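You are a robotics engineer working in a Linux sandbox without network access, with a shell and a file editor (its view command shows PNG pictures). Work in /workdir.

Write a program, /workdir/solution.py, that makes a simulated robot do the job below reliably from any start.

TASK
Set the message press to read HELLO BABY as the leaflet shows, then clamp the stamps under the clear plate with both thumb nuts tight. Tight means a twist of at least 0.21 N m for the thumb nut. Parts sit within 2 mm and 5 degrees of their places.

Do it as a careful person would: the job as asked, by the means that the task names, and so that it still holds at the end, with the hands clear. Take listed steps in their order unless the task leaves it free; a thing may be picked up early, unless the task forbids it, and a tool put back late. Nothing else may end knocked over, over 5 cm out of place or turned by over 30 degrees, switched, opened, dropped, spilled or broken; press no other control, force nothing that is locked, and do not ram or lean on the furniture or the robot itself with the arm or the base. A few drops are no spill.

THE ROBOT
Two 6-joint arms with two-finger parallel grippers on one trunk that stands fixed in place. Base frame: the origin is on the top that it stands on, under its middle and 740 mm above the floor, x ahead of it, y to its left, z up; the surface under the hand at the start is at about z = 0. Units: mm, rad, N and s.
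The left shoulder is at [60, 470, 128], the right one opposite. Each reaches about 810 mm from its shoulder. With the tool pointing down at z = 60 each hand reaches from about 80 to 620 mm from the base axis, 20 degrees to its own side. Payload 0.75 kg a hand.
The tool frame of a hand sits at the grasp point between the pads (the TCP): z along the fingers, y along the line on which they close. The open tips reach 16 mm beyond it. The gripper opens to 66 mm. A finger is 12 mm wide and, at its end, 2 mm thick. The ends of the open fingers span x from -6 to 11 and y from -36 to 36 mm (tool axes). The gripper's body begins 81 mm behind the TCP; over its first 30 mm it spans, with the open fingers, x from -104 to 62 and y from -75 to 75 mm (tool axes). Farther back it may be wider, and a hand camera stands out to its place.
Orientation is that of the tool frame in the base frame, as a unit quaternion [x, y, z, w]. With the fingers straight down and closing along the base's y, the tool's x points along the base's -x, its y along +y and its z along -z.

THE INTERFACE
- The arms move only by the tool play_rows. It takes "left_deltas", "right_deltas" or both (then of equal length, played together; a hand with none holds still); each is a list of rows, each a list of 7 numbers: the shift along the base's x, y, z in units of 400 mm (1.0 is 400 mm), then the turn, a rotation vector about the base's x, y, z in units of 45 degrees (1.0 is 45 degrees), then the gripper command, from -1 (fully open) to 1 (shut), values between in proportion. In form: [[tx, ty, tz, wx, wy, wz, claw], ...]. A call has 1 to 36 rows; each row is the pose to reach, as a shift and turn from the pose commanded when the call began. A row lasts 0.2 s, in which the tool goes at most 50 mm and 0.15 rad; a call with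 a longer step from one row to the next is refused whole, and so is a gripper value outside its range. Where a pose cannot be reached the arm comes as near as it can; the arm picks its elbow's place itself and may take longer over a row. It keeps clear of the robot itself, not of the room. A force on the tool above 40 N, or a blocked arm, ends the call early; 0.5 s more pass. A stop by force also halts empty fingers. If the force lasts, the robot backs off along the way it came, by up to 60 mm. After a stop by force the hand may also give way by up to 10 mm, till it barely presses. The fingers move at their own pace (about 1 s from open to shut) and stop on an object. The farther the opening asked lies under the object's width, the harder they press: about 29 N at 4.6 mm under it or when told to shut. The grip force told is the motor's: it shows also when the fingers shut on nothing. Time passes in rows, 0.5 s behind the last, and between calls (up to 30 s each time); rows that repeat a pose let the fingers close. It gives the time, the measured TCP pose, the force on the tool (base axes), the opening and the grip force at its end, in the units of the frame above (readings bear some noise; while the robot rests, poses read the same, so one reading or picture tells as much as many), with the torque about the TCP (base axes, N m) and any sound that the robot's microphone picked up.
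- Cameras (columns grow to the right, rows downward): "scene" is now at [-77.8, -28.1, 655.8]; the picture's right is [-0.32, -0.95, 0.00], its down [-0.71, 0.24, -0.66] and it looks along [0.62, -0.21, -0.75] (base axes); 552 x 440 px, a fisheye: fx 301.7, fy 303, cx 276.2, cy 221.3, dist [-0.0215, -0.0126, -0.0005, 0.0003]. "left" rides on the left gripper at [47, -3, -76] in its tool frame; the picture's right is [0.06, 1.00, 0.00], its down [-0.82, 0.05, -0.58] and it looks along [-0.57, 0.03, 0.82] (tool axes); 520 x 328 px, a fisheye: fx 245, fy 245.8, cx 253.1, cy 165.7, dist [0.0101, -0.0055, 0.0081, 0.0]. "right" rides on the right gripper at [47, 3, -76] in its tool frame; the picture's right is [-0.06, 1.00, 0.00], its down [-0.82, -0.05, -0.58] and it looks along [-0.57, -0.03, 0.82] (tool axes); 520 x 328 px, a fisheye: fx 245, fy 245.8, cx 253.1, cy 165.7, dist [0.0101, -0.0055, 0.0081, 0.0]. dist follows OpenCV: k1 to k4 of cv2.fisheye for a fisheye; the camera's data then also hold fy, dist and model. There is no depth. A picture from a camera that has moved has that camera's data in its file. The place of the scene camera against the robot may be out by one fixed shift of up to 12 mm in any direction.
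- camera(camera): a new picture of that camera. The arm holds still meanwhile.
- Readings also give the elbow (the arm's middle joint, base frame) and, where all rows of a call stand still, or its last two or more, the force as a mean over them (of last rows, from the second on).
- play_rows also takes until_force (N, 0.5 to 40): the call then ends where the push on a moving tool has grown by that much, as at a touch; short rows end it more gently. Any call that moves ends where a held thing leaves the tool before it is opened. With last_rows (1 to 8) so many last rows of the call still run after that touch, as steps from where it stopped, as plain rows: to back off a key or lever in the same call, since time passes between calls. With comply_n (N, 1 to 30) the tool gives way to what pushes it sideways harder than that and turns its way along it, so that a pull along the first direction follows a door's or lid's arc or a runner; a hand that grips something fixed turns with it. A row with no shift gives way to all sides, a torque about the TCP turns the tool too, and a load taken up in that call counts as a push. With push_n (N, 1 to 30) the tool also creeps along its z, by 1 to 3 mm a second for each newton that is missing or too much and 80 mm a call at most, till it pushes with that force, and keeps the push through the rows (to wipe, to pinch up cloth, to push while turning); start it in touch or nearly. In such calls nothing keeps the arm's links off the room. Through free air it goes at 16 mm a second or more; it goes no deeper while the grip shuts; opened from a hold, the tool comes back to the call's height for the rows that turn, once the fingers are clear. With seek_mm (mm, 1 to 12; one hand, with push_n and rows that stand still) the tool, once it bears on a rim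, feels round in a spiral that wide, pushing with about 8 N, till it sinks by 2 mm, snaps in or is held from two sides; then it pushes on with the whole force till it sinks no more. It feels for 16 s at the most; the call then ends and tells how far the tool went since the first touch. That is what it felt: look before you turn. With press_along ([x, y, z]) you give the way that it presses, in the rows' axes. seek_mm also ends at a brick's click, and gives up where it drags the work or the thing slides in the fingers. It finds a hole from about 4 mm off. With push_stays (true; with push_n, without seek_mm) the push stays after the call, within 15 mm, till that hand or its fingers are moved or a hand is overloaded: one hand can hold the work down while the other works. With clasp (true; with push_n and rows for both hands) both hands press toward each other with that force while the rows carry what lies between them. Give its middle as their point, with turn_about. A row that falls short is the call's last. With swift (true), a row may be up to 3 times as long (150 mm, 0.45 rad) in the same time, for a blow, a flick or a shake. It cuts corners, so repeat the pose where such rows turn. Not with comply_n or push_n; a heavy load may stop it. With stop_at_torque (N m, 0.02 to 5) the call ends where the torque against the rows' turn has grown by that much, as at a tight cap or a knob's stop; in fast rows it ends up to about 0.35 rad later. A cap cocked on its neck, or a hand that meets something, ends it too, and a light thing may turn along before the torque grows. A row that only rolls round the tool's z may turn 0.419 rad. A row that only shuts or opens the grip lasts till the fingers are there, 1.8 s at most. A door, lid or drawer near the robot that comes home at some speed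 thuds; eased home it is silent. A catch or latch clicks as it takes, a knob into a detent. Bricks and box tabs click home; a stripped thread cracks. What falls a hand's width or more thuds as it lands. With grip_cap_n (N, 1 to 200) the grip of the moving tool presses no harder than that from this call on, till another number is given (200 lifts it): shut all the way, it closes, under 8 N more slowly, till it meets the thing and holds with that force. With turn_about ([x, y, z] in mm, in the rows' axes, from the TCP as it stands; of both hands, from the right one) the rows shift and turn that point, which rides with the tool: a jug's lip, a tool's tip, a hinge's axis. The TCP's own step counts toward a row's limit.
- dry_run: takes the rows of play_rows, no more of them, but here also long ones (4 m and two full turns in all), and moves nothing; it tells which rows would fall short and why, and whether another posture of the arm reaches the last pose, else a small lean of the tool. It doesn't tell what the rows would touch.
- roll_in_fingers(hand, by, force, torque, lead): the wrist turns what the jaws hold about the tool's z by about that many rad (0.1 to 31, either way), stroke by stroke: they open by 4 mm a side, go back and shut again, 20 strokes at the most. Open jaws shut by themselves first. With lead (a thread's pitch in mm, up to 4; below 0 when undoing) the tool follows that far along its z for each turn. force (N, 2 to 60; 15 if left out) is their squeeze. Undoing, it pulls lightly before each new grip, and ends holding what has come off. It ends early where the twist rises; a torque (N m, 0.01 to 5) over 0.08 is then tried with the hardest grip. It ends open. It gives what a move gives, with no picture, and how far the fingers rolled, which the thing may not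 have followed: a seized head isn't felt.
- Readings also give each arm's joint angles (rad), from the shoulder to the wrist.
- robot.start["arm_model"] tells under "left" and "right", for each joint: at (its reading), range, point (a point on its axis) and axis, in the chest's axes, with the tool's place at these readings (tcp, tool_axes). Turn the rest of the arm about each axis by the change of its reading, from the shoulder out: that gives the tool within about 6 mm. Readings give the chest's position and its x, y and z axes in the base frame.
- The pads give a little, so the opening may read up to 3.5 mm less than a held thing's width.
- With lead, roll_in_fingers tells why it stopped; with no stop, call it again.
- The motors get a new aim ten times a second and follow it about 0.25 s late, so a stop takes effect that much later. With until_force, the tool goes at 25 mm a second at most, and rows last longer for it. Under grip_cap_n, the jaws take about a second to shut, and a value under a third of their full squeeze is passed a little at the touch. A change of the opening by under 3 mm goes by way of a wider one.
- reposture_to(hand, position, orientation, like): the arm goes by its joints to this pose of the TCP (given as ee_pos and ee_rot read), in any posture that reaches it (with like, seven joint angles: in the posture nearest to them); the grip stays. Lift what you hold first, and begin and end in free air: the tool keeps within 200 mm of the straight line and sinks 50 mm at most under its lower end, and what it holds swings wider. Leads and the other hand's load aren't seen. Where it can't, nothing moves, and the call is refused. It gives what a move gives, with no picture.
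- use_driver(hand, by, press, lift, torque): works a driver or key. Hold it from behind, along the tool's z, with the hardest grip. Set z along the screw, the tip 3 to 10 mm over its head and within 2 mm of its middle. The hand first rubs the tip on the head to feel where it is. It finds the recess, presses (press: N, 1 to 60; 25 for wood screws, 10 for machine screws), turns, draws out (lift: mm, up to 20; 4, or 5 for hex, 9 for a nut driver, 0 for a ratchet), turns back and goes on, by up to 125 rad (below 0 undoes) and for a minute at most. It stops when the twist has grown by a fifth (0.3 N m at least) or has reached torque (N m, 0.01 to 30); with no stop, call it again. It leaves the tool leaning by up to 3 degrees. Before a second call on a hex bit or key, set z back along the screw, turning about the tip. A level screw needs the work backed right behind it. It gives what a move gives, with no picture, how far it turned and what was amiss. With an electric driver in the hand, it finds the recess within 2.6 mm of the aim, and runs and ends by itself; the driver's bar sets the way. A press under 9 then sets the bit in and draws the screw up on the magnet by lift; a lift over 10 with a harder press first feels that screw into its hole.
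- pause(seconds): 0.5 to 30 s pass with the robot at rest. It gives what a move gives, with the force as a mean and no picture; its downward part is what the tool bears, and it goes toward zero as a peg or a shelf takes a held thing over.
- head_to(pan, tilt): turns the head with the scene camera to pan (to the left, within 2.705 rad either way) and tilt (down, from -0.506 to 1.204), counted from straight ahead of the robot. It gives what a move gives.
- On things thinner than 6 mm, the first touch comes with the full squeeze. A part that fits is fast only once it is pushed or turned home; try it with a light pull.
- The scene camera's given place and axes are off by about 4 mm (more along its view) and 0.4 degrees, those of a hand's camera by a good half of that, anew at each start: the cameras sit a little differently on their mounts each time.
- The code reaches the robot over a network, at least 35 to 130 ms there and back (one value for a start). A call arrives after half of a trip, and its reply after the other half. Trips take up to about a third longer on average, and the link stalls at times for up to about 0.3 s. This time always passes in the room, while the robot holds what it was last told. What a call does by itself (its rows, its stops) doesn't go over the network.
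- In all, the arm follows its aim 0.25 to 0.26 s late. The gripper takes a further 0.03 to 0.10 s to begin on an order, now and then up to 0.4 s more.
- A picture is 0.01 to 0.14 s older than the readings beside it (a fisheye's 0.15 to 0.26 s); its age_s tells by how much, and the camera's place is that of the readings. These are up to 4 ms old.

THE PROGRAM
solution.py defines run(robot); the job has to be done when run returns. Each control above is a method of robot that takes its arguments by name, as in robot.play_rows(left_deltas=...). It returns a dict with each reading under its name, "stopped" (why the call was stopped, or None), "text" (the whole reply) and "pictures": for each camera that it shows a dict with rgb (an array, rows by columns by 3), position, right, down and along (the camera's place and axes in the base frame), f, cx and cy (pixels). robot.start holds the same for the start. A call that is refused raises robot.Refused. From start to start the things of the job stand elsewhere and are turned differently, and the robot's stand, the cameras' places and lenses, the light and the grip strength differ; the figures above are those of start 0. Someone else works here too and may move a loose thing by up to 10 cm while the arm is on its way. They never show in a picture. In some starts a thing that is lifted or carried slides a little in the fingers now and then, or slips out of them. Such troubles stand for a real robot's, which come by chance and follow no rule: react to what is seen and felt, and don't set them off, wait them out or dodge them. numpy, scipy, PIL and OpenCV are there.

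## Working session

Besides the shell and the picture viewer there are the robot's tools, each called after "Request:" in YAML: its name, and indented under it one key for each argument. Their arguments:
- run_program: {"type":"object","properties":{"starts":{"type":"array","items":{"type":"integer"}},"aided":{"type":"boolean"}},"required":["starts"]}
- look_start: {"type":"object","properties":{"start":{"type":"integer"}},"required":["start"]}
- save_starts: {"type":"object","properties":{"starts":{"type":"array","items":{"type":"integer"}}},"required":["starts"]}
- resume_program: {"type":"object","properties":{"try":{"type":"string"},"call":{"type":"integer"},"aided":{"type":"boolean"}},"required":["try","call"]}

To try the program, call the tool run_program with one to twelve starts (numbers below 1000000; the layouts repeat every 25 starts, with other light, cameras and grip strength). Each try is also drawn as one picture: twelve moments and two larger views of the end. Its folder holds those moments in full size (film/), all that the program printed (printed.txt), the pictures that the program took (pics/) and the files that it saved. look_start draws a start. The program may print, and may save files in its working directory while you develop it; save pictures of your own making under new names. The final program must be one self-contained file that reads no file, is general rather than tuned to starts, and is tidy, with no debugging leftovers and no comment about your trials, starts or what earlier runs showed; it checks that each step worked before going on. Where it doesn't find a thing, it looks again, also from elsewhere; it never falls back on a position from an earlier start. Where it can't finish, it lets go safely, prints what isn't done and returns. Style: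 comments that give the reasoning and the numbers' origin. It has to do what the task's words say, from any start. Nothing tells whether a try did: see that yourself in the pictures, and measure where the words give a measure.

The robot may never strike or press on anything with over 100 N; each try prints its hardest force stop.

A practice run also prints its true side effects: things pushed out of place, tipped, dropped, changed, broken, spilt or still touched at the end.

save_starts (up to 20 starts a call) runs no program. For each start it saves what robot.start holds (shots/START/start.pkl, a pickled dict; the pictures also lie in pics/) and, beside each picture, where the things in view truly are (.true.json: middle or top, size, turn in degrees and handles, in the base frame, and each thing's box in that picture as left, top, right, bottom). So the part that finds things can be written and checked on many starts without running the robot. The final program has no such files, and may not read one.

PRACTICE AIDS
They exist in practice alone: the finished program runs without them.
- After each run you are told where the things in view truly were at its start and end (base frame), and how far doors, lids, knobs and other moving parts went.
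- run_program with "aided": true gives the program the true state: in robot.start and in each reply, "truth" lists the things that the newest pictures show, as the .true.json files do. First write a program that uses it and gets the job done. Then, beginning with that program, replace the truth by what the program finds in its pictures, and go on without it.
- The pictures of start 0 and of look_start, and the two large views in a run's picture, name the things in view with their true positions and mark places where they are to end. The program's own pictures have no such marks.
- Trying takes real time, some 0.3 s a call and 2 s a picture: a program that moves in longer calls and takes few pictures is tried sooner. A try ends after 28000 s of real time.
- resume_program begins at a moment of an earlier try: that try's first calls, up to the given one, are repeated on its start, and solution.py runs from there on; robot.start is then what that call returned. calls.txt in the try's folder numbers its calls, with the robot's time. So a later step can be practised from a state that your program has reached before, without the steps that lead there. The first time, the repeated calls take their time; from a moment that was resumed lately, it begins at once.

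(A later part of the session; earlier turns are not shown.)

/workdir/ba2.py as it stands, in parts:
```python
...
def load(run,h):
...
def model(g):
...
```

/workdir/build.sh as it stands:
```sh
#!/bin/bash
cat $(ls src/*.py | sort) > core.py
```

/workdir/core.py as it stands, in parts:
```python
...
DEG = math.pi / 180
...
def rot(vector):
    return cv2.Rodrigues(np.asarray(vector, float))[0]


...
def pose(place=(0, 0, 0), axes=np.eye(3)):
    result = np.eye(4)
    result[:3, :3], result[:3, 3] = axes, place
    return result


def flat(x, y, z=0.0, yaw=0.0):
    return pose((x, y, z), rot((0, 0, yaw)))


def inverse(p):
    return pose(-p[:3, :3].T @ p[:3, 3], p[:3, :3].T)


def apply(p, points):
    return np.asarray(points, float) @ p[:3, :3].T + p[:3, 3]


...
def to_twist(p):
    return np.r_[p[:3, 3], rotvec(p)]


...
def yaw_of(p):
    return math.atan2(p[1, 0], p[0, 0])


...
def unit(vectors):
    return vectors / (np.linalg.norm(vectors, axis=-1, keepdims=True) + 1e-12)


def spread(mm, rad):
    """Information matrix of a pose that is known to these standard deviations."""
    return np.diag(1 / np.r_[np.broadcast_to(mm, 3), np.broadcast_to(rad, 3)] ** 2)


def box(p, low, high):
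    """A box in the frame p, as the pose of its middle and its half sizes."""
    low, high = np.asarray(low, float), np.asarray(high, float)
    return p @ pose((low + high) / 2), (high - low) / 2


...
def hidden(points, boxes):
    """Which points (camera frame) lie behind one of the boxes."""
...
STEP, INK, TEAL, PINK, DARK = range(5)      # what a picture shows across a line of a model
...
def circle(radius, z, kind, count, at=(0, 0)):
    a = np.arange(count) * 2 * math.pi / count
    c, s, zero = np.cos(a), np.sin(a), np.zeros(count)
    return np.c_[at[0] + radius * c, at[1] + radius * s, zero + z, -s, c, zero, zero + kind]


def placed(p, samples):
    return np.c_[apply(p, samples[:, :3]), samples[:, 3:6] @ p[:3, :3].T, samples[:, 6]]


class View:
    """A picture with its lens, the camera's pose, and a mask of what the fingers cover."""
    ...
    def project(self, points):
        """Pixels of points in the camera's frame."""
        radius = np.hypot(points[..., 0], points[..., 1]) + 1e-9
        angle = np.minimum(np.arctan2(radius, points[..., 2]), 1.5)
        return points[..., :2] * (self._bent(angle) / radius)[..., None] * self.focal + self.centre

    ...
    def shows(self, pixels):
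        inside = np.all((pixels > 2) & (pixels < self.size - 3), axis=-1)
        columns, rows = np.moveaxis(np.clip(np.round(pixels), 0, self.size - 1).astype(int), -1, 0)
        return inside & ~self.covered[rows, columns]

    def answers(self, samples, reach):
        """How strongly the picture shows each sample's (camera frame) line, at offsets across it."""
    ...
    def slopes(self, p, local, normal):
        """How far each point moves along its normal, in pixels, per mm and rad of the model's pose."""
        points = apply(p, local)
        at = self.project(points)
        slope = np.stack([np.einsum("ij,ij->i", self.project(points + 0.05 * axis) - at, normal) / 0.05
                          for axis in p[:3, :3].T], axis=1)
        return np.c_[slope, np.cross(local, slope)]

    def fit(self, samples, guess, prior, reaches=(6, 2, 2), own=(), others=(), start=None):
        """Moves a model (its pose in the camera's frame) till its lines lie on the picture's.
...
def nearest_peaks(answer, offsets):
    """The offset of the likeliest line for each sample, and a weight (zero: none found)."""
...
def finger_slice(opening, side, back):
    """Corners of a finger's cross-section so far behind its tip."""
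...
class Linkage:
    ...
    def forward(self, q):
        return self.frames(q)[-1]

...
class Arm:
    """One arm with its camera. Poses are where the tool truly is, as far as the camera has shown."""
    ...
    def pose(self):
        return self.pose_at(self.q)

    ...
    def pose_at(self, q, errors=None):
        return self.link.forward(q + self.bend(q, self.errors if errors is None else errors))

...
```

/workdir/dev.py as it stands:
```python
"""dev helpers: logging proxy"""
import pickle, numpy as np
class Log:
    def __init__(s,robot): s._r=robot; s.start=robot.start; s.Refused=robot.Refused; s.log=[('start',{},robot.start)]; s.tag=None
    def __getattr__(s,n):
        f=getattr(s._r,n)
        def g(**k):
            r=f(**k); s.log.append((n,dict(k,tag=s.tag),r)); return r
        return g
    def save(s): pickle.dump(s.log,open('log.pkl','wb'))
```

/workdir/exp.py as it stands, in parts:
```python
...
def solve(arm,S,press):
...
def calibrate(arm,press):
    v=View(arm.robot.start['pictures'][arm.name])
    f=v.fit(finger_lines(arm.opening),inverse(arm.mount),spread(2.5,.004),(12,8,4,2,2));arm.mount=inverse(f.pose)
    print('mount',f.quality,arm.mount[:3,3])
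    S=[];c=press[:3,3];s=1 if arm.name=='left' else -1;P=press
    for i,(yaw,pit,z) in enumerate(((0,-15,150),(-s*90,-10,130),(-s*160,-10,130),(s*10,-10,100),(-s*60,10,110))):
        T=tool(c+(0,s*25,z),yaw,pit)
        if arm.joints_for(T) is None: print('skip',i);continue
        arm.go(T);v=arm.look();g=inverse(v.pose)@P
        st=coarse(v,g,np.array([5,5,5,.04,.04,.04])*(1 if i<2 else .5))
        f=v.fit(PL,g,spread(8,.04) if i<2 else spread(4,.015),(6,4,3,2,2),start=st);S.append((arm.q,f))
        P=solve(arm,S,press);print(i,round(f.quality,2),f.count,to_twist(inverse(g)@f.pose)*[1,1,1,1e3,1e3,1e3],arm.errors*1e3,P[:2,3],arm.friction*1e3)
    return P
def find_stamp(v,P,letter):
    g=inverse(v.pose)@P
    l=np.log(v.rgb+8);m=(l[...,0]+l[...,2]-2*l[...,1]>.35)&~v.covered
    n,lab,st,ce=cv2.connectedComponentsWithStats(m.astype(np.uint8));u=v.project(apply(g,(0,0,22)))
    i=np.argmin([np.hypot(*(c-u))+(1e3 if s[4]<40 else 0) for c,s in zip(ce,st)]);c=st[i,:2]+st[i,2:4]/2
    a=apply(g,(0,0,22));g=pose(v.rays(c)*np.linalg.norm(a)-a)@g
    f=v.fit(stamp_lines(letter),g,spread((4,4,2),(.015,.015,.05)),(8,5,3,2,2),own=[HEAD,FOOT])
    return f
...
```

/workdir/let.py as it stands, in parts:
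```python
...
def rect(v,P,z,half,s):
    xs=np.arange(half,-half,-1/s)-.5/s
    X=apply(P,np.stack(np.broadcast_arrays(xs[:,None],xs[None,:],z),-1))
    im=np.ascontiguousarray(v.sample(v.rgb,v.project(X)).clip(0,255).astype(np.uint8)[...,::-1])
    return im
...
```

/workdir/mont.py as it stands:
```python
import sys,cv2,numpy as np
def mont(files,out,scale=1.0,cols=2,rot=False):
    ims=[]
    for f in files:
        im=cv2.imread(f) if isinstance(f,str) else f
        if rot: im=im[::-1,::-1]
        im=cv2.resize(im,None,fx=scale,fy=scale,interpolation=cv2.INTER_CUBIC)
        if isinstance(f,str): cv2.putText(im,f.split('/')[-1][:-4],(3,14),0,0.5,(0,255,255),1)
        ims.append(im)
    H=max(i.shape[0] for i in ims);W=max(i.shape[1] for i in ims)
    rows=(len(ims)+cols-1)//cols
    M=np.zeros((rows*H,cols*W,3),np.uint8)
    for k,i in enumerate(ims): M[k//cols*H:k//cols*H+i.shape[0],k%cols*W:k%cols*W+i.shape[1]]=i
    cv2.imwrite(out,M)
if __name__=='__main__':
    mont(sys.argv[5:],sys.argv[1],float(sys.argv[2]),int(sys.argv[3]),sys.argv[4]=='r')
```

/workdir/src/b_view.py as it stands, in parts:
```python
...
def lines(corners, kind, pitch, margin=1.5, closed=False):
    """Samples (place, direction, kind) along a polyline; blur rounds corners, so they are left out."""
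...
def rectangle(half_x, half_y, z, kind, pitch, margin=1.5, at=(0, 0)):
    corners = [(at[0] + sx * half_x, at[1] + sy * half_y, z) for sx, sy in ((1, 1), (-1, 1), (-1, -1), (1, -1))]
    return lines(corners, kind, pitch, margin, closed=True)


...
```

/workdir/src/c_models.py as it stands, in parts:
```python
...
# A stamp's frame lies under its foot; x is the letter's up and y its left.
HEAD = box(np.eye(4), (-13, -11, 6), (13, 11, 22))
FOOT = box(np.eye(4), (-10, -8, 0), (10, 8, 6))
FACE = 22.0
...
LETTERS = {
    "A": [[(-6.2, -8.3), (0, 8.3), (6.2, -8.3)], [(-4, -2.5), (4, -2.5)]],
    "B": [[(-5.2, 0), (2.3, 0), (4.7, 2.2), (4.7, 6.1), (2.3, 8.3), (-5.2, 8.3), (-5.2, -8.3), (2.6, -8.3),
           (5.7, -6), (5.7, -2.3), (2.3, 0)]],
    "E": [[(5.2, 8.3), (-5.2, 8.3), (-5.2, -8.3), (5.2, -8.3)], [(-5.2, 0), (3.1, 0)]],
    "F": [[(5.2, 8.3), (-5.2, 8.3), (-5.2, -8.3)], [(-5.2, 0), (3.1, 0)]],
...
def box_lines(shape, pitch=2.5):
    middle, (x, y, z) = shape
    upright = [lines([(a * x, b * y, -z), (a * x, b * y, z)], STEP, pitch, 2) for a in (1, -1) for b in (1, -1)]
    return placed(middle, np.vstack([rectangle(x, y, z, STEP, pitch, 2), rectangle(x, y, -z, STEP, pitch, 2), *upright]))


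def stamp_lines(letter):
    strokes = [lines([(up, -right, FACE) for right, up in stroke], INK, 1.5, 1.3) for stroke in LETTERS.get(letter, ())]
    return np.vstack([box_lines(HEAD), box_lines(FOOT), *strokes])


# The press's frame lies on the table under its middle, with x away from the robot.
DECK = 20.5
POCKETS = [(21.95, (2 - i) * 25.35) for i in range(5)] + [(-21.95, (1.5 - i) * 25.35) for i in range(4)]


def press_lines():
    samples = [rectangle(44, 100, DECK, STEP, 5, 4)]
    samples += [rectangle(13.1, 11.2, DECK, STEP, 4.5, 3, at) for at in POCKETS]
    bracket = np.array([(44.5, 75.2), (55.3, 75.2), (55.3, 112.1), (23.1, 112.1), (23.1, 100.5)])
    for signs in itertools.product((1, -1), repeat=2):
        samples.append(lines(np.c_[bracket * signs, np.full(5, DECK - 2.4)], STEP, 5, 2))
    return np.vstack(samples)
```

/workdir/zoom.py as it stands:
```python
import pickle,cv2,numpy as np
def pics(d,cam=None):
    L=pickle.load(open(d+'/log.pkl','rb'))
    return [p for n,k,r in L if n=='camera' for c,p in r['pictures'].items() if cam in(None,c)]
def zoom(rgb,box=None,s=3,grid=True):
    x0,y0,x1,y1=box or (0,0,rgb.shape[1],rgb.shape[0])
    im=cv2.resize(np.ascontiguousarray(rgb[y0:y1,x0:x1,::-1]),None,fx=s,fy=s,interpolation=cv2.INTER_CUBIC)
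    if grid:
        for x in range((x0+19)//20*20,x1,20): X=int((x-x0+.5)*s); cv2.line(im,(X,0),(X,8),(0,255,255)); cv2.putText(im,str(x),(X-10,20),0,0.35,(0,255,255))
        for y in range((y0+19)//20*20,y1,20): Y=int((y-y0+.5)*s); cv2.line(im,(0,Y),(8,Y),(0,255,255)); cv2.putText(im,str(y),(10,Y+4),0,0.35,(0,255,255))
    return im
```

View /workdir/v/a.png

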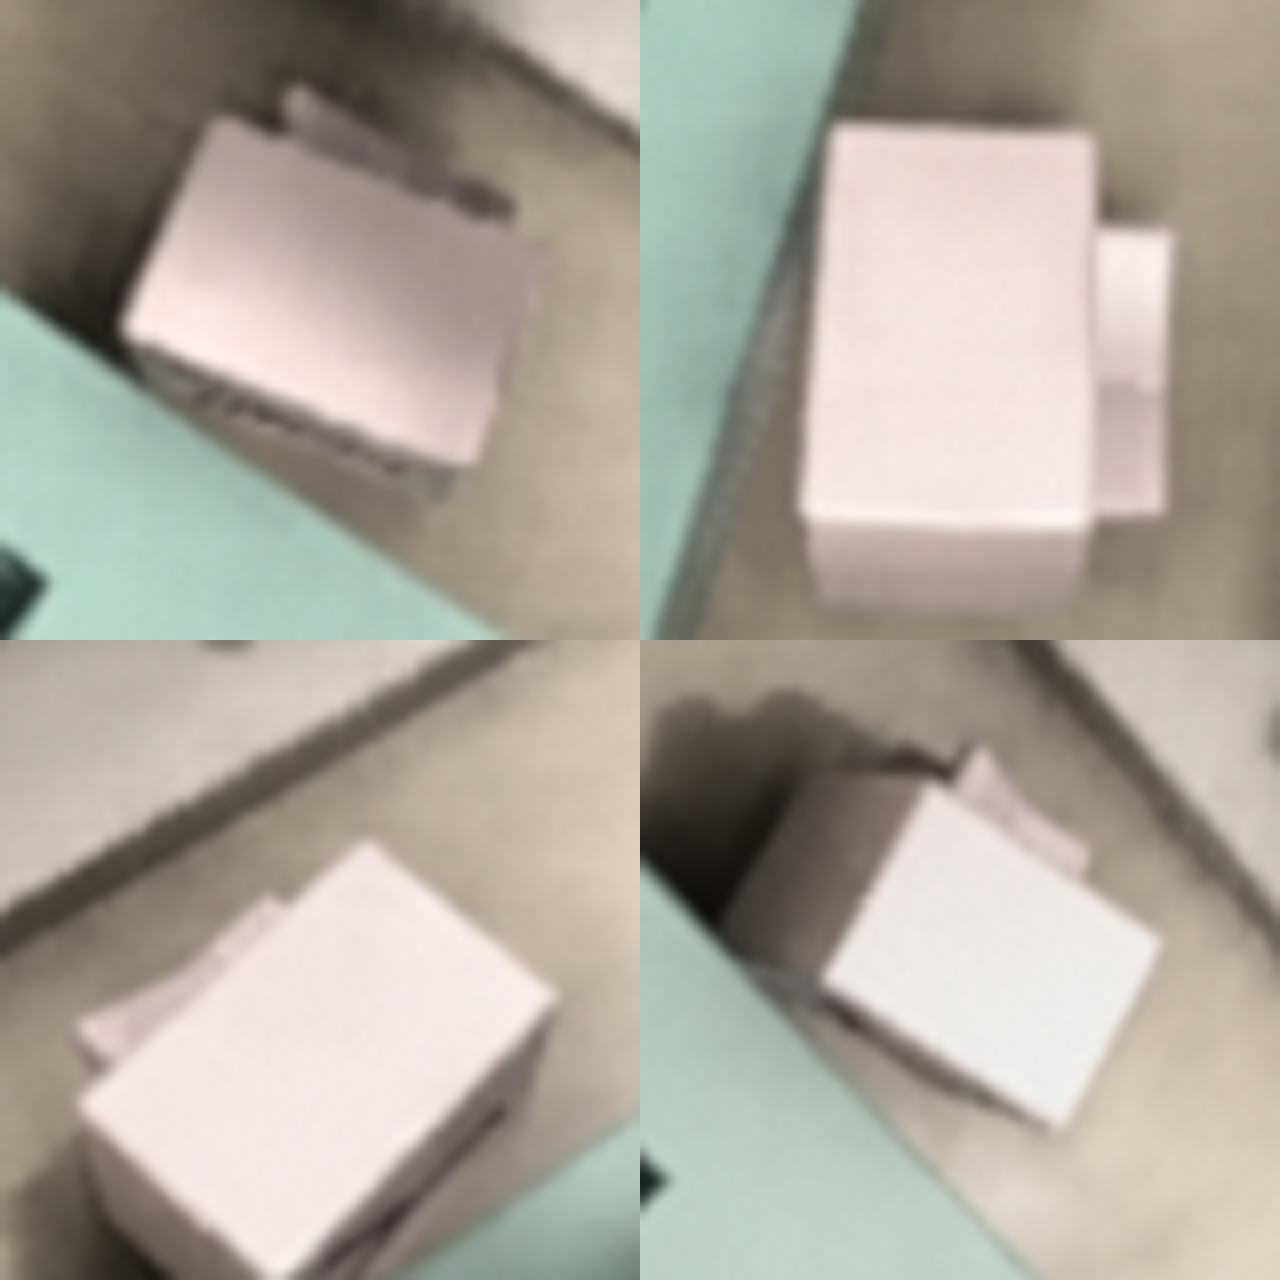

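View /workdir/v/b.png

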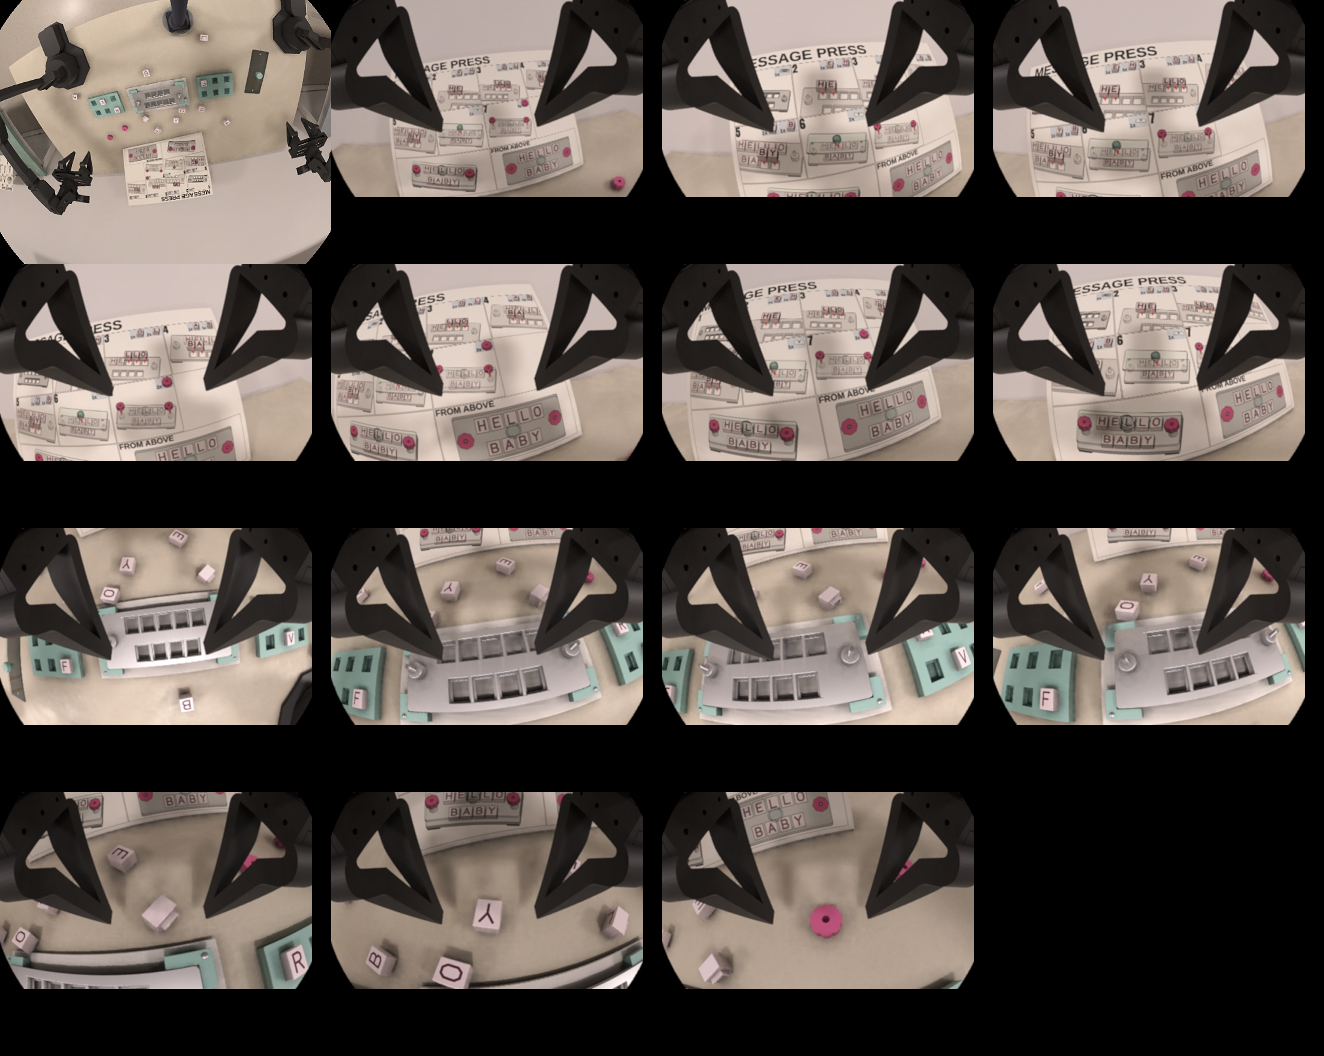

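```bash
cd /workdir; export OMP_NUM_THREADS=1 OPENBLAS_NUM_THREADS=1; python3 - <<'E'
s=open('src/c_models.py').read()
i=s.index("# The press's frame lies")
s=s[:i]+'''# The press's frame lies on the table under its middle, with x away from the robot.
DECK, SEAT = 22.0, 11.0         # heights of the deck, and of a seated stamp's lowest point
POCKETS = [(21.95, (2 - i) * 25.57) for i in range(5)] + [(-21.95, (1.5 - i) * 25.57) for i in range(4)]


def press_lines(eye):
    """The deck, its brackets, and the rims and ledges of the pockets, as seen from eye (press frame)."""
    samples = [rectangle(43.95, 100, DECK, STEP, 5, 4)]
    for at in POCKETS:
        ledge = rectangle(10.9, 9.3, DECK - 7.9, DARK, 4.5, 2, at)
        rays = eye - ledge[:, :3]
        hiding = (rays[:, 0] * ledge[:, 4] - rays[:, 1] * ledge[:, 3]) / rays[:, 2] * 7.9
        samples += [rectangle(13.2, 11.4, DECK, DARK, 4.5, 3, at), ledge[hiding < 1.4]]
    bracket = np.array([(44.5, 76), (54.95, 76), (54.95, 112), (24, 112), (24, 100.5)])
    for signs in itertools.product((1, -1), repeat=2):
        samples.append(lines(np.c_[bracket * signs, np.full(5, DECK - 1.9)], STEP, 5, 2))
    return np.vstack(samples)
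'''
s=s.replace('''HEAD = box(np.eye(4), (-13, -11, 6), (13, 11, 22))
FOOT = box(np.eye(4), (-10, -8, 0), (10, 8, 6))''','''HEAD = box(np.eye(4), (-13, -11, 5), (13, 11, 22))
FOOT = box(np.eye(4), (-9, -6.5, 0), (9, 6.5, 5))''').replace("box_lines(HEAD), box_lines(FOOT), *strokes","box_lines(HEAD), *strokes")
open('src/c_models.py','w').write(s)
E
./build.sh
cat > an5.py <<'E'
from ba2 import *
from exp import *
from mont import mont
class R: pass
L=pickle.load(open('runs/007_start7/log.pkl','rb'));r=R();r.start=L[0][2];arm=Arm(r,'right')
K,X,D=load('runs/007_start7','right');arm.mount=X
arm.errors=np.array([-24.37,0.88,1.31,64.15,-4.01,-65.66,2.77,-3.16,-14.32,0])*1e-3;P=flat(296.45,-128.78)
for it in range(2):
    S=[]
    for i,d in enumerate(D):
        if i in(0,1,2,3,4,9,12,20,25,28,36,41,44,52,19,35,51):
            g=inverse(arm.pose_at(d['q'])@X)@P;oth=[box(inverse(X),(-9,-13.5,6),(16,13.5,31))] if i>5 and i not in(20,36,52) else []
            d['f']=f=d['v'].fit(press_lines(inverse(g)[:3,3]),g,spread(3,.01),others=oth);S.append((d['q'],f))
    P=solve(arm,S,flat(295,-130));print(arm.errors*1e3,P[:3,3],yaw_of(P))
obs=[]
for i,l,T in [(5,'A',(438,-89,157)),(6,'A',(438,-89,157)),(7,'A',(438,-89,157)),(21,'O',(175,37,190)),(22,'O',(175,37,190)),(23,'O',(175,37,190)),(37,'E',(408,-223,165)),(38,'E',(408,-223,165)),(39,'E',(408,-223,165))]:
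    d=D[i];v=d['v'];v.pose=arm.pose_at(d['q'])@X;f=find_stamp(v,flat(T[0],T[1],0,np.radians(T[2])),l);print(l,f.quality,to_twist(v.pose@f.pose)[:3]);W=v.pose@f.pose
    obs.append((v,l,f.pose,v.pose,0))
for i,l,s in[(19,'A',6),(20,'A',6),(36,'A',6),(52,'A',6),(51,'E',1),(52,'E',1)]:
    d=D[i];v=d['v'];g=d['f'].pose@flat(*POCKETS[s],SEAT);f=v.fit(stamp_lines(l),g,spread(2,.01),own=[HEAD],others=[box(d['f'].pose,(-44,-100,0),(44,100,DECK))]);print(l,f.quality,to_twist(inverse(g)@f.pose)[:3])
    obs.append((v,l,f.pose,inverse(d['f'].pose),SEAT))
import let
ims=[]
for v,l,p,cam,z in obs:
    im=let.rect(v,p,22,15,10);cv2.rectangle(im,(40,20),(260,280),(0,255,0))
    for st in LETTERS[l]: cv2.polylines(im,[np.array([(150+10*a,150-10*b) for a,b in st],np.int32)],False,(0,255,255))
    ims.append(im)
mont(ims,'v/a.png',1,5)
E
python3 an5.py
```

```text
Traceback (most recent call last):
  File "/workdir/an5.py", line 2, in <module>
    from exp import *
  File "/workdir/exp.py", line 25, in <module>
    PL=press_lines()
TypeError: press_lines() missing 1 required positional argument: 'eye'
```

View /workdir/v/a.png

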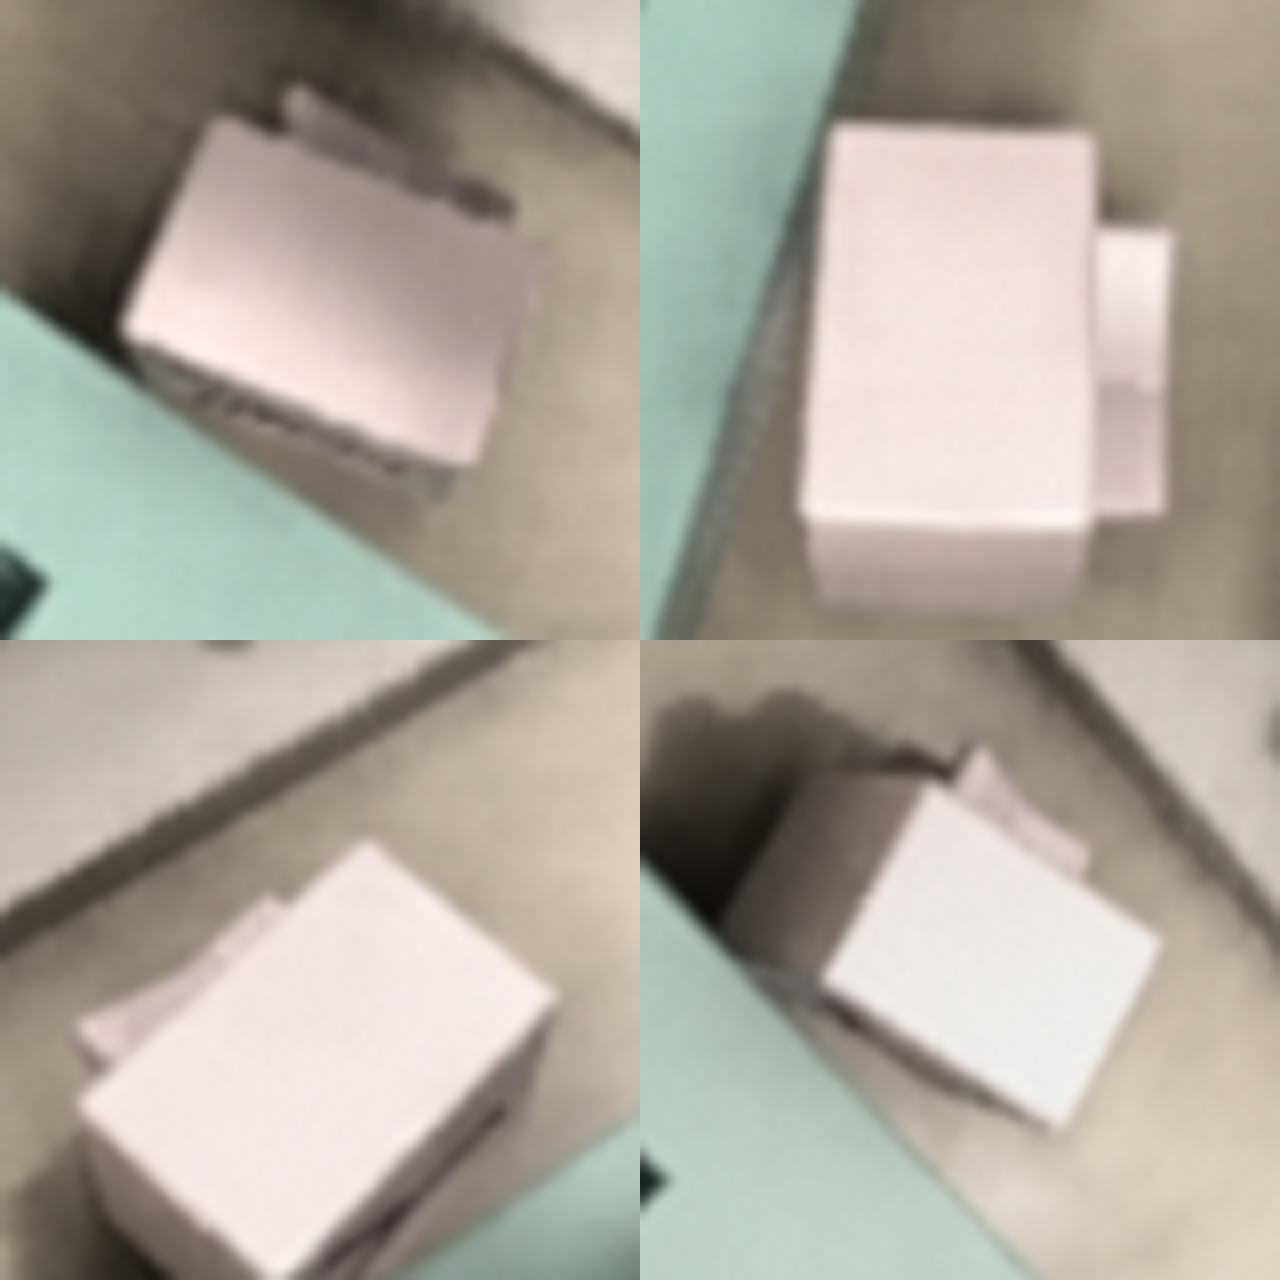

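```bash
cd /workdir; export OMP_NUM_THREADS=1 OPENBLAS_NUM_THREADS=1; sed -i 's/^PL=press_lines()/def PL(g): return press_lines(inverse(g)[:3,3])/; s/v.fit(PL,g,spread(8,.04) if i<2 else spread(4,.015),(6,4,3,2,2),start=st)/v.fit(PL(st),g,spread(8,.04) if i<2 else spread(4,.015),(8,4,2,2),start=st)/; s/(8,5,3,2,2),own=\[HEAD,FOOT\]/(10,4,2,2),own=[HEAD]/' exp.py; python3 an5.py
```

```text
[-18.86 -10.71  11.49  70.32  -8.52 -58.71   4.46  -2.7  -13.63  -0.55] [ 292.86 -127.97    0.  ] 0.000391573815847465
[-19.14 -10.81  11.56  71.09  -8.84 -58.98   4.39  -2.6  -13.46  -0.6 ] [ 292.84 -127.87    0.  ] 0.00026646018637620987
A 0.8718101013677214 [436.36 -85.83  -1.84]
A 0.785922575120717 [436.69 -85.65  -2.52]
A 0.7350897300617848 [436.19 -85.88  -1.52]
O 0.9128365619571664 [172.08  39.73  -2.06]
O 0.8864988113247858 [171.92  39.49  -1.32]
O 0.8619436731571106 [172.32  39.83  -1.89]
E 0.8780206657156977 [ 405.33 -220.42   -2.42]
E 0.87219204264782 [ 403.2  -222.24   -4.57]
E 0.9230508689022999 [ 404.96 -221.1    -2.39]
A 0.718284711988295 [ 0.11 -0.76 -0.82]
A 0.8577840902228443 [ 0.23 -0.41 -0.88]
A 0.7542951736856277 [0.89 0.11 1.73]
A 0.8627928885604486 [ 0.13  0.24 -0.94]
E 0.6779433531852418 [-0.27 -0.04 -0.72]
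E 0.9024722760668834 [ 0.2   0.54 -2.79]
```

View /workdir/v/a.png

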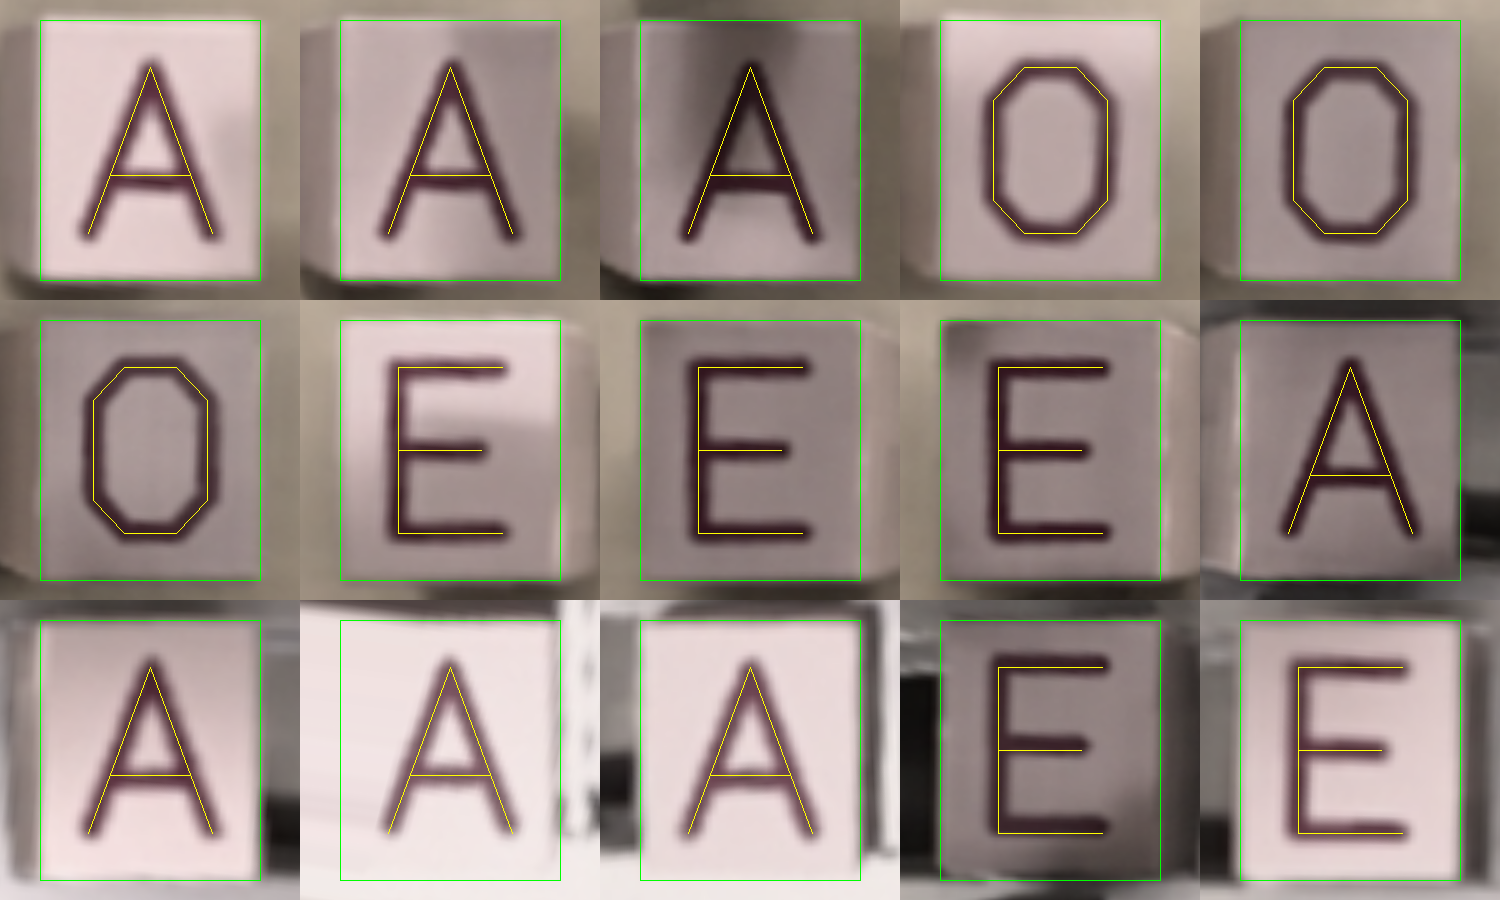

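```bash
cd /workdir; export OMP_NUM_THREADS=1 OPENBLAS_NUM_THREADS=1; python3 - <<'E'
from zoom import *; from mont import mont
P=pics('runs/006_start3')
Q=pics('runs/007_start7')
ims=[zoom(p['rgb'][::-1,::-1].copy(),b,7,False) for p,b in ((P[17],(130,10,200,80)),(P[16],(0,175,70,245)),(P[35],(235,200,305,270)),(P[38],(170,135,240,205)),(P[39],(215,190,285,260)),(P[40],(215,190,285,260)),(P[42],(215,190,285,260)),(Q[7],(180,70,250,140)),(Q[20],(205,80,275,150)))]
mont(ims,'v/a.png',1,3)
E
```

```text
(no output)
```

View /workdir/v/a.png

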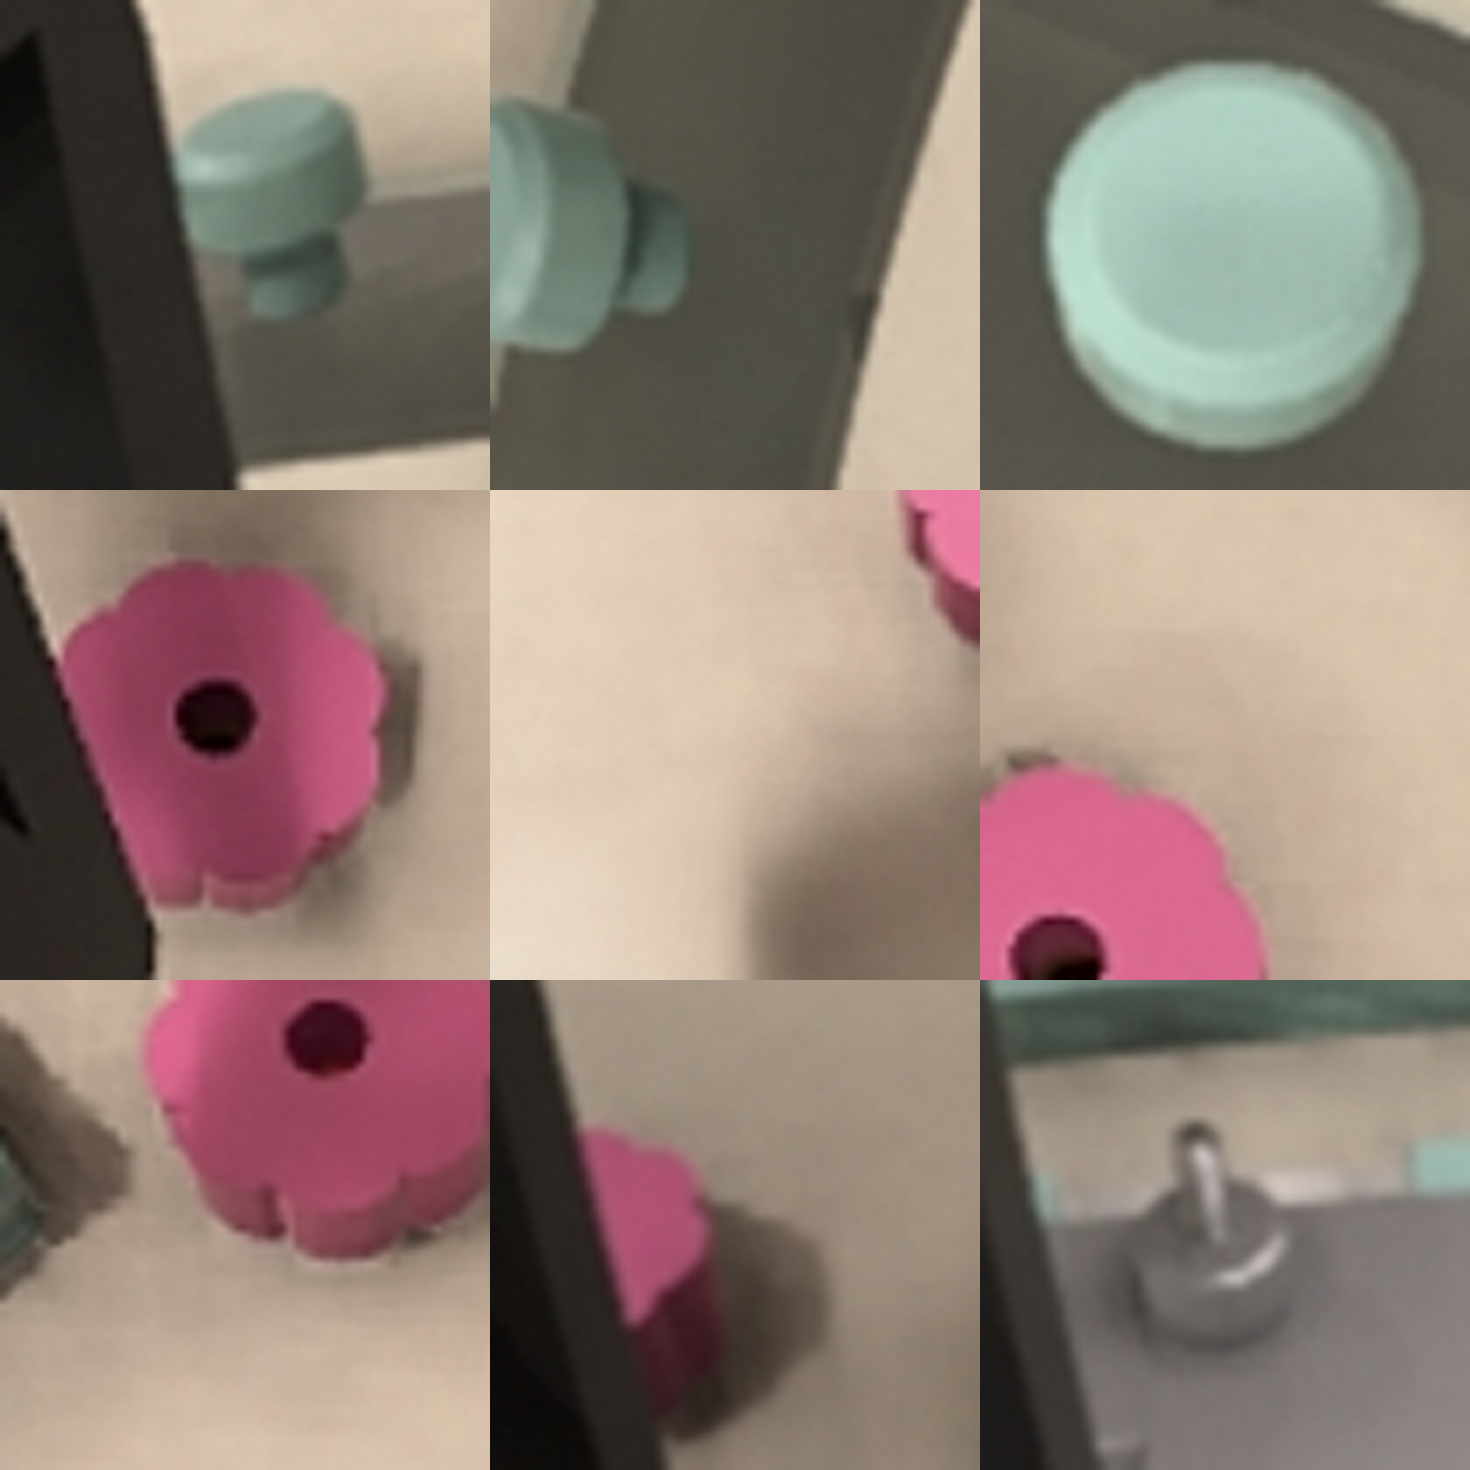

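```bash
cd /workdir; export OMP_NUM_THREADS=1 OPENBLAS_NUM_THREADS=1; cat > dims.py <<'E'
from core import *
def optimise(model,g,names,obs,its=6,verbose=True):
    """obs: dicts v,P,g,prior,(others),(arg); model(g,eye,arg) -> samples (fixed count), visible mask, tags"""
    g=dict(g)
    for it in range(its):
        A=np.eye(len(names))*.3;b=np.zeros(len(names));Q=[];R={}
        for d in obs:
            v=d['v'];eye=inverse(d['P'])[:3,3];S,ok,tag=model(g,eye,d.get('arg'))
            dS=[(model({**g,k:g[k]+.01},eye,d.get('arg'))[0][:,:3]-S[:,:3])/.01 for k in names];pr=d['prior'];oth=d.get('others',())
            f=v.fit(S[ok],d['g'],pr,(6,2,2) if it<2 else (2,2),start=d['P'],others=oth);d['P']=f.pose;Q.append(f.quality)
            X=apply(f.pose,S[:,:3]);ok=ok&v.shows(v.project(X))&~hidden(X,oth)
            if ok.sum()<6: continue
            at,n,o,a=v.answers(placed(f.pose,S[ok]),3 if it<its/2 else 2);sh,w=nearest_peaks(a,o);J=v.slopes(f.pose,S[ok,:3],n)
            Jg=np.array([(J[:,:3]*x[ok]).sum(1) for x in dS]).T;W=w/(1+(sh/(1.2 if it<its/2 else .6))**2)
            H=np.linalg.inv(J.T@(J*W[:,None])+pr);B=Jg.T@(J*W[:,None])
            A+=Jg.T@(Jg*W[:,None])-B@H@B.T;b+=Jg.T@(W*sh)-B@H@(J.T@(W*sh)-pr@to_twist(inverse(d['g'])@f.pose))
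            for k in set(tag[ok]): R.setdefault(k,[]).extend((w*np.exp(-.5*(sh/.8)**2))[tag[ok]==k])
        for k,x in zip(names,np.linalg.solve(A,b)): g[k]+=x
        if verbose and it in(0,its-2,its-1): print({k:round(float(g[k]),2) for k in names},np.round(np.mean(Q),2),{int(k):float(np.mean(R[k]).round(2)) for k in R})
    return g
def cat(parts):
    return np.vstack([p for p,_ in parts]),np.concatenate([np.broadcast_to(o,len(p)) for p,o in parts]),np.concatenate([np.full(len(p),i) for i,(p,_) in enumerate(parts)])
def facing(S,eye):
    r=unit(eye-S[:,:3]);return r[:,0]*S[:,4]-r[:,1]*S[:,3]
def draw(v,P,S,s=4,m=15):
    u=v.project(apply(P,S[:,:3]));x0,y0=np.maximum(u.min(0).astype(int)-m,0);x1,y1=u.max(0).astype(int)+m
    im=cv2.resize(np.ascontiguousarray(v.rgb[y0:y1,x0:x1,::-1]).astype(np.uint8),None,fx=s,fy=s,interpolation=cv2.INTER_CUBIC)
    for p in (u-(x0,y0)+.5)*s: cv2.circle(im,tuple(int(x) for x in p),1,(0,255,255),-1)
    return im[::-1,::-1].copy()
E
cat > an6.py <<'E'
from ba2 import *; from dims import *; from mont import mont
def plate(g,eye,arg=None):
    r=rectangle(99,39,0,DARK,6,8);r[:,1]*=g['hy']/39;t=r.copy();t[:,2]=g['t']
    holes=[circle(g['hr'],g['t'],STEP,10,(s*g['hx'],0)) for s in(1,-1)]
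    a,b=circle(g['kr'],g['k1'],TEAL,24),circle(g['kr'],g['k0'],TEAL,24);c=circle(g['kt'],35,STEP,24)
    return cat([(r,facing(r,eye)>0),(t,facing(t,eye)<0),(np.vstack(holes),True),(a,facing(a,eye)<0),(b,facing(b,eye)>0),(c,facing(c,eye)>0)])
def nut(g,eye,arg=None):
    th=(np.arange(8)[:,None]*45+np.array([-15,-7,0,7,15])).ravel()*DEG
    def pts(th,z): r=g['r']-g['a']*(1-abs(np.cos(4*th)));return np.c_[r*np.cos(th),r*np.sin(th),z+0*th]
    def ring(z,k): return np.c_[pts(th,z),unit(pts(th+.01,z)-pts(th-.01,z)),k+0*th]
    a,b,c=ring(15,PINK),ring(g['z0'],PINK),ring(15,STEP)
    return cat([(a,facing(a,eye)<0),(b,facing(b,eye)>0.05),(c,facing(c,eye)>.1),(circle(g['h'],15,DARK,12),True)])
O={'plate':[],'nut':[]}
for h in('left','right'):
    K,X,D=load('runs/006_start3',h)
    for d in D:
        t=d['tag']
        if not isinstance(t,dict) or 'stamp' in t['name']: continue
        v=d['v'];k='plate' if 'plate' in t['name'] else 'nut';H=35 if k=='plate' else 15
        if k=='plate': v.covered=View(dict(f=245,cx=0,cy=0,right=[1,0,0],down=[0,1,0],along=[0,0,1],position=[0,0,0],rgb=v.rgb)).covered;m=np.zeros(v.grey.shape,np.uint8);[cv2.fillConvexPoly(m,cv2.convexHull(v.project(apply(inverse(X),np.vstack([finger_slice(d['w'],s,b) for b in np.arange(0,60,6)]))).round().astype(np.int32)),1) for s in(1,-1)];v.covered|=cv2.dilate(m,np.ones((9,9)))>0
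        P=flat(*t['centre'][:2],0,np.radians(t['yaw']));g=inverse(K.forward(d['q'])@X)@P
        l=np.log(v.rgb+8);m=((l[...,0]-l[...,1]>.4) if k=='nut' else (l[...,1]-l[...,0]>.1))&~v.covered
        n,lab,st,ce=cv2.connectedComponentsWithStats(m.astype(np.uint8));a=apply(g,(0,0,H-5));u=v.project(a)
        i=np.argmin([np.hypot(*(c-u))+(1e3 if s[4]<200 else 0) for c,s in zip(ce,st)]);r=v.rays(ce[i])
        g=pose(axes=rot(np.cross(unit(a),r)))@g
        O[k].append(dict(v=v,P=g,g=g,prior=spread(4,(.04,.04,.15))))
ims=[]
g=optimise(plate,dict(hy=39,t=4,hr=3.5,hx=84,kr=12,k1=33,k0=22,kt=10),'hy t hr hx kr k1 k0 kt'.split(),O['plate'],8)
for d in O['plate'][:2]: S,ok,_=plate(g,inverse(d['P'])[:3,3]);ims.append(draw(d['v'],d['P'],S[ok],2.5,5)[:500,:700])
g=optimise(nut,dict(r=14,a=1.3,z0=0,h=3.4),'a z0 h'.split(),O['nut'],8)
n=[]
for d in O['nut']: S,ok,_=nut(g,inverse(d['P'])[:3,3]);n.append(draw(d['v'],d['P'],S[ok],3.3,8)[:230,:230]);print(to_twist(inverse(d['g'])@d['P']))
mont(n,'v/b.png',1,6);mont(ims,'v/c.png',1,2);mont([cv2.imread('v/c.png'),cv2.imread('v/b.png')],'v/a.png',1,1)
E
python3 an6.py; grep -h -A22 'clamp plate' shots/3/pics/000_scene.true.json | tr -d '\n ' | cut -c1-400; python3 -c "
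import json
for t in json.load(open('shots/3/pics/000_scene.true.json'))['things']:
    if 'stamp' not in t['name']: print(t)"
```

```text
{'hy': 39.28, 't': 3.26, 'hr': 3.53, 'hx': 83.44, 'kr': 13.06, 'k1': 31.85, 'k0': 23.15, 'kt': 10.61} 0.73 {1: 0.94, 2: 0.84, 3: 0.24, 4: 0.47, 5: 0.17, 0: 0.98}
{'hy': 39.49, 't': 1.7, 'hr': 3.57, 'hx': 83.35, 'kr': 13.69, 'k1': 33.47, 'k0': 21.7, 'kt': 10.05} 0.94 {1: 1.0, 2: 0.99, 3: 0.96, 4: 0.92, 5: 0.48, 0: 1.0}
{'hy': 39.49, 't': 1.71, 'hr': 3.57, 'hx': 83.35, 'kr': 13.68, 'k1': 33.5, 'k0': 21.67, 'kt': 10.04} 0.94 {1: 1.0, 2: 0.99, 3: 0.96, 4: 0.92, 5: 0.48, 0: 1.0}
{'a': 1.13, 'z0': 4.27, 'h': 3.16} 0.88 {0: 0.92, 1: 0.81, 2: 0.84, 3: 0.81}
{'a': 1.1, 'z0': 4.85, 'h': 3.16} 0.94 {0: 0.99, 1: 0.86, 2: 0.88, 3: 0.98}
{'a': 1.09, 'z0': 4.83, 'h': 3.16} 0.95 {0: 0.99, 1: 0.85, 2: 0.88, 3: 0.99}
[ 2.72  0.44  0.18 -0.01 -0.    0.08]
[-0.6   0.74  1.92  0.    0.01  0.09]
[ 0.15  0.1   1.16 -0.01  0.04  0.07]
[ 1.34  4.29 -0.11 -0.01 -0.03  0.07]
[-0.82 -0.97  3.04 -0.01 -0.01  0.09]
[-0.09  0.91  2.09 -0.   -0.    0.07]
{"time_s":0.0,"things":[{"name":"letterbstamp","centre":[334.0,189.0,11.0],"size":[22.0,26.0,22.0],"yaw":134.0,"tilt":0,"foot_top_z":[0.0,22.0],"box":[177,256,191,271]},{"name":"letterostamp","centre":[86.0,134.0,11.0],"size":[22.0,26.0,22.0],"yaw":86.0,"tilt":0,"foot_top_z":[0.0,22.0],"box":[199,351,212,365]},{"name":"letterystamp","centre":[244.0,166.0,11.0],"size":[22.0,26.0,22.0],"yaw":-4.0,"t
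{'name': 'clamp plate', 'centre': [451.0, 362.0, 18.0], 'size': [198.0, 78.0, 35.0], 'yaw': 121.0, 'tilt': 0, 'foot_top_z': [0.0, 35.0], 'box': [102, 211, 165, 263]}
{'name': 'thumb nut', 'centre': [80.0, -174.0, 8.0], 'size': [28.0, 28.0, 15.0], 'yaw': 144.0, 'tilt': 0, 'foot_top_z': [0.0, 15.0], 'box': [340, 339, 354, 353]}
{'name': 'thumb nut', 'centre': [311.0, -299.0, 8.0], 'size': [28.0, 28.0, 15.0], 'yaw': 5.0, 'tilt': 0, 'foot_top_z': [0.0, 15.0], 'box': [367, 247, 378, 258]}
{'name': 'press frame', 'centre': [245.0, 20.0, 28.0], 'size': [200.0, 88.0, 41.0], 'yaw': -90.0, 'tilt': 0, 'foot_top_z': [8.0, 49.0], 'box': [208, 267, 298, 310]}
```

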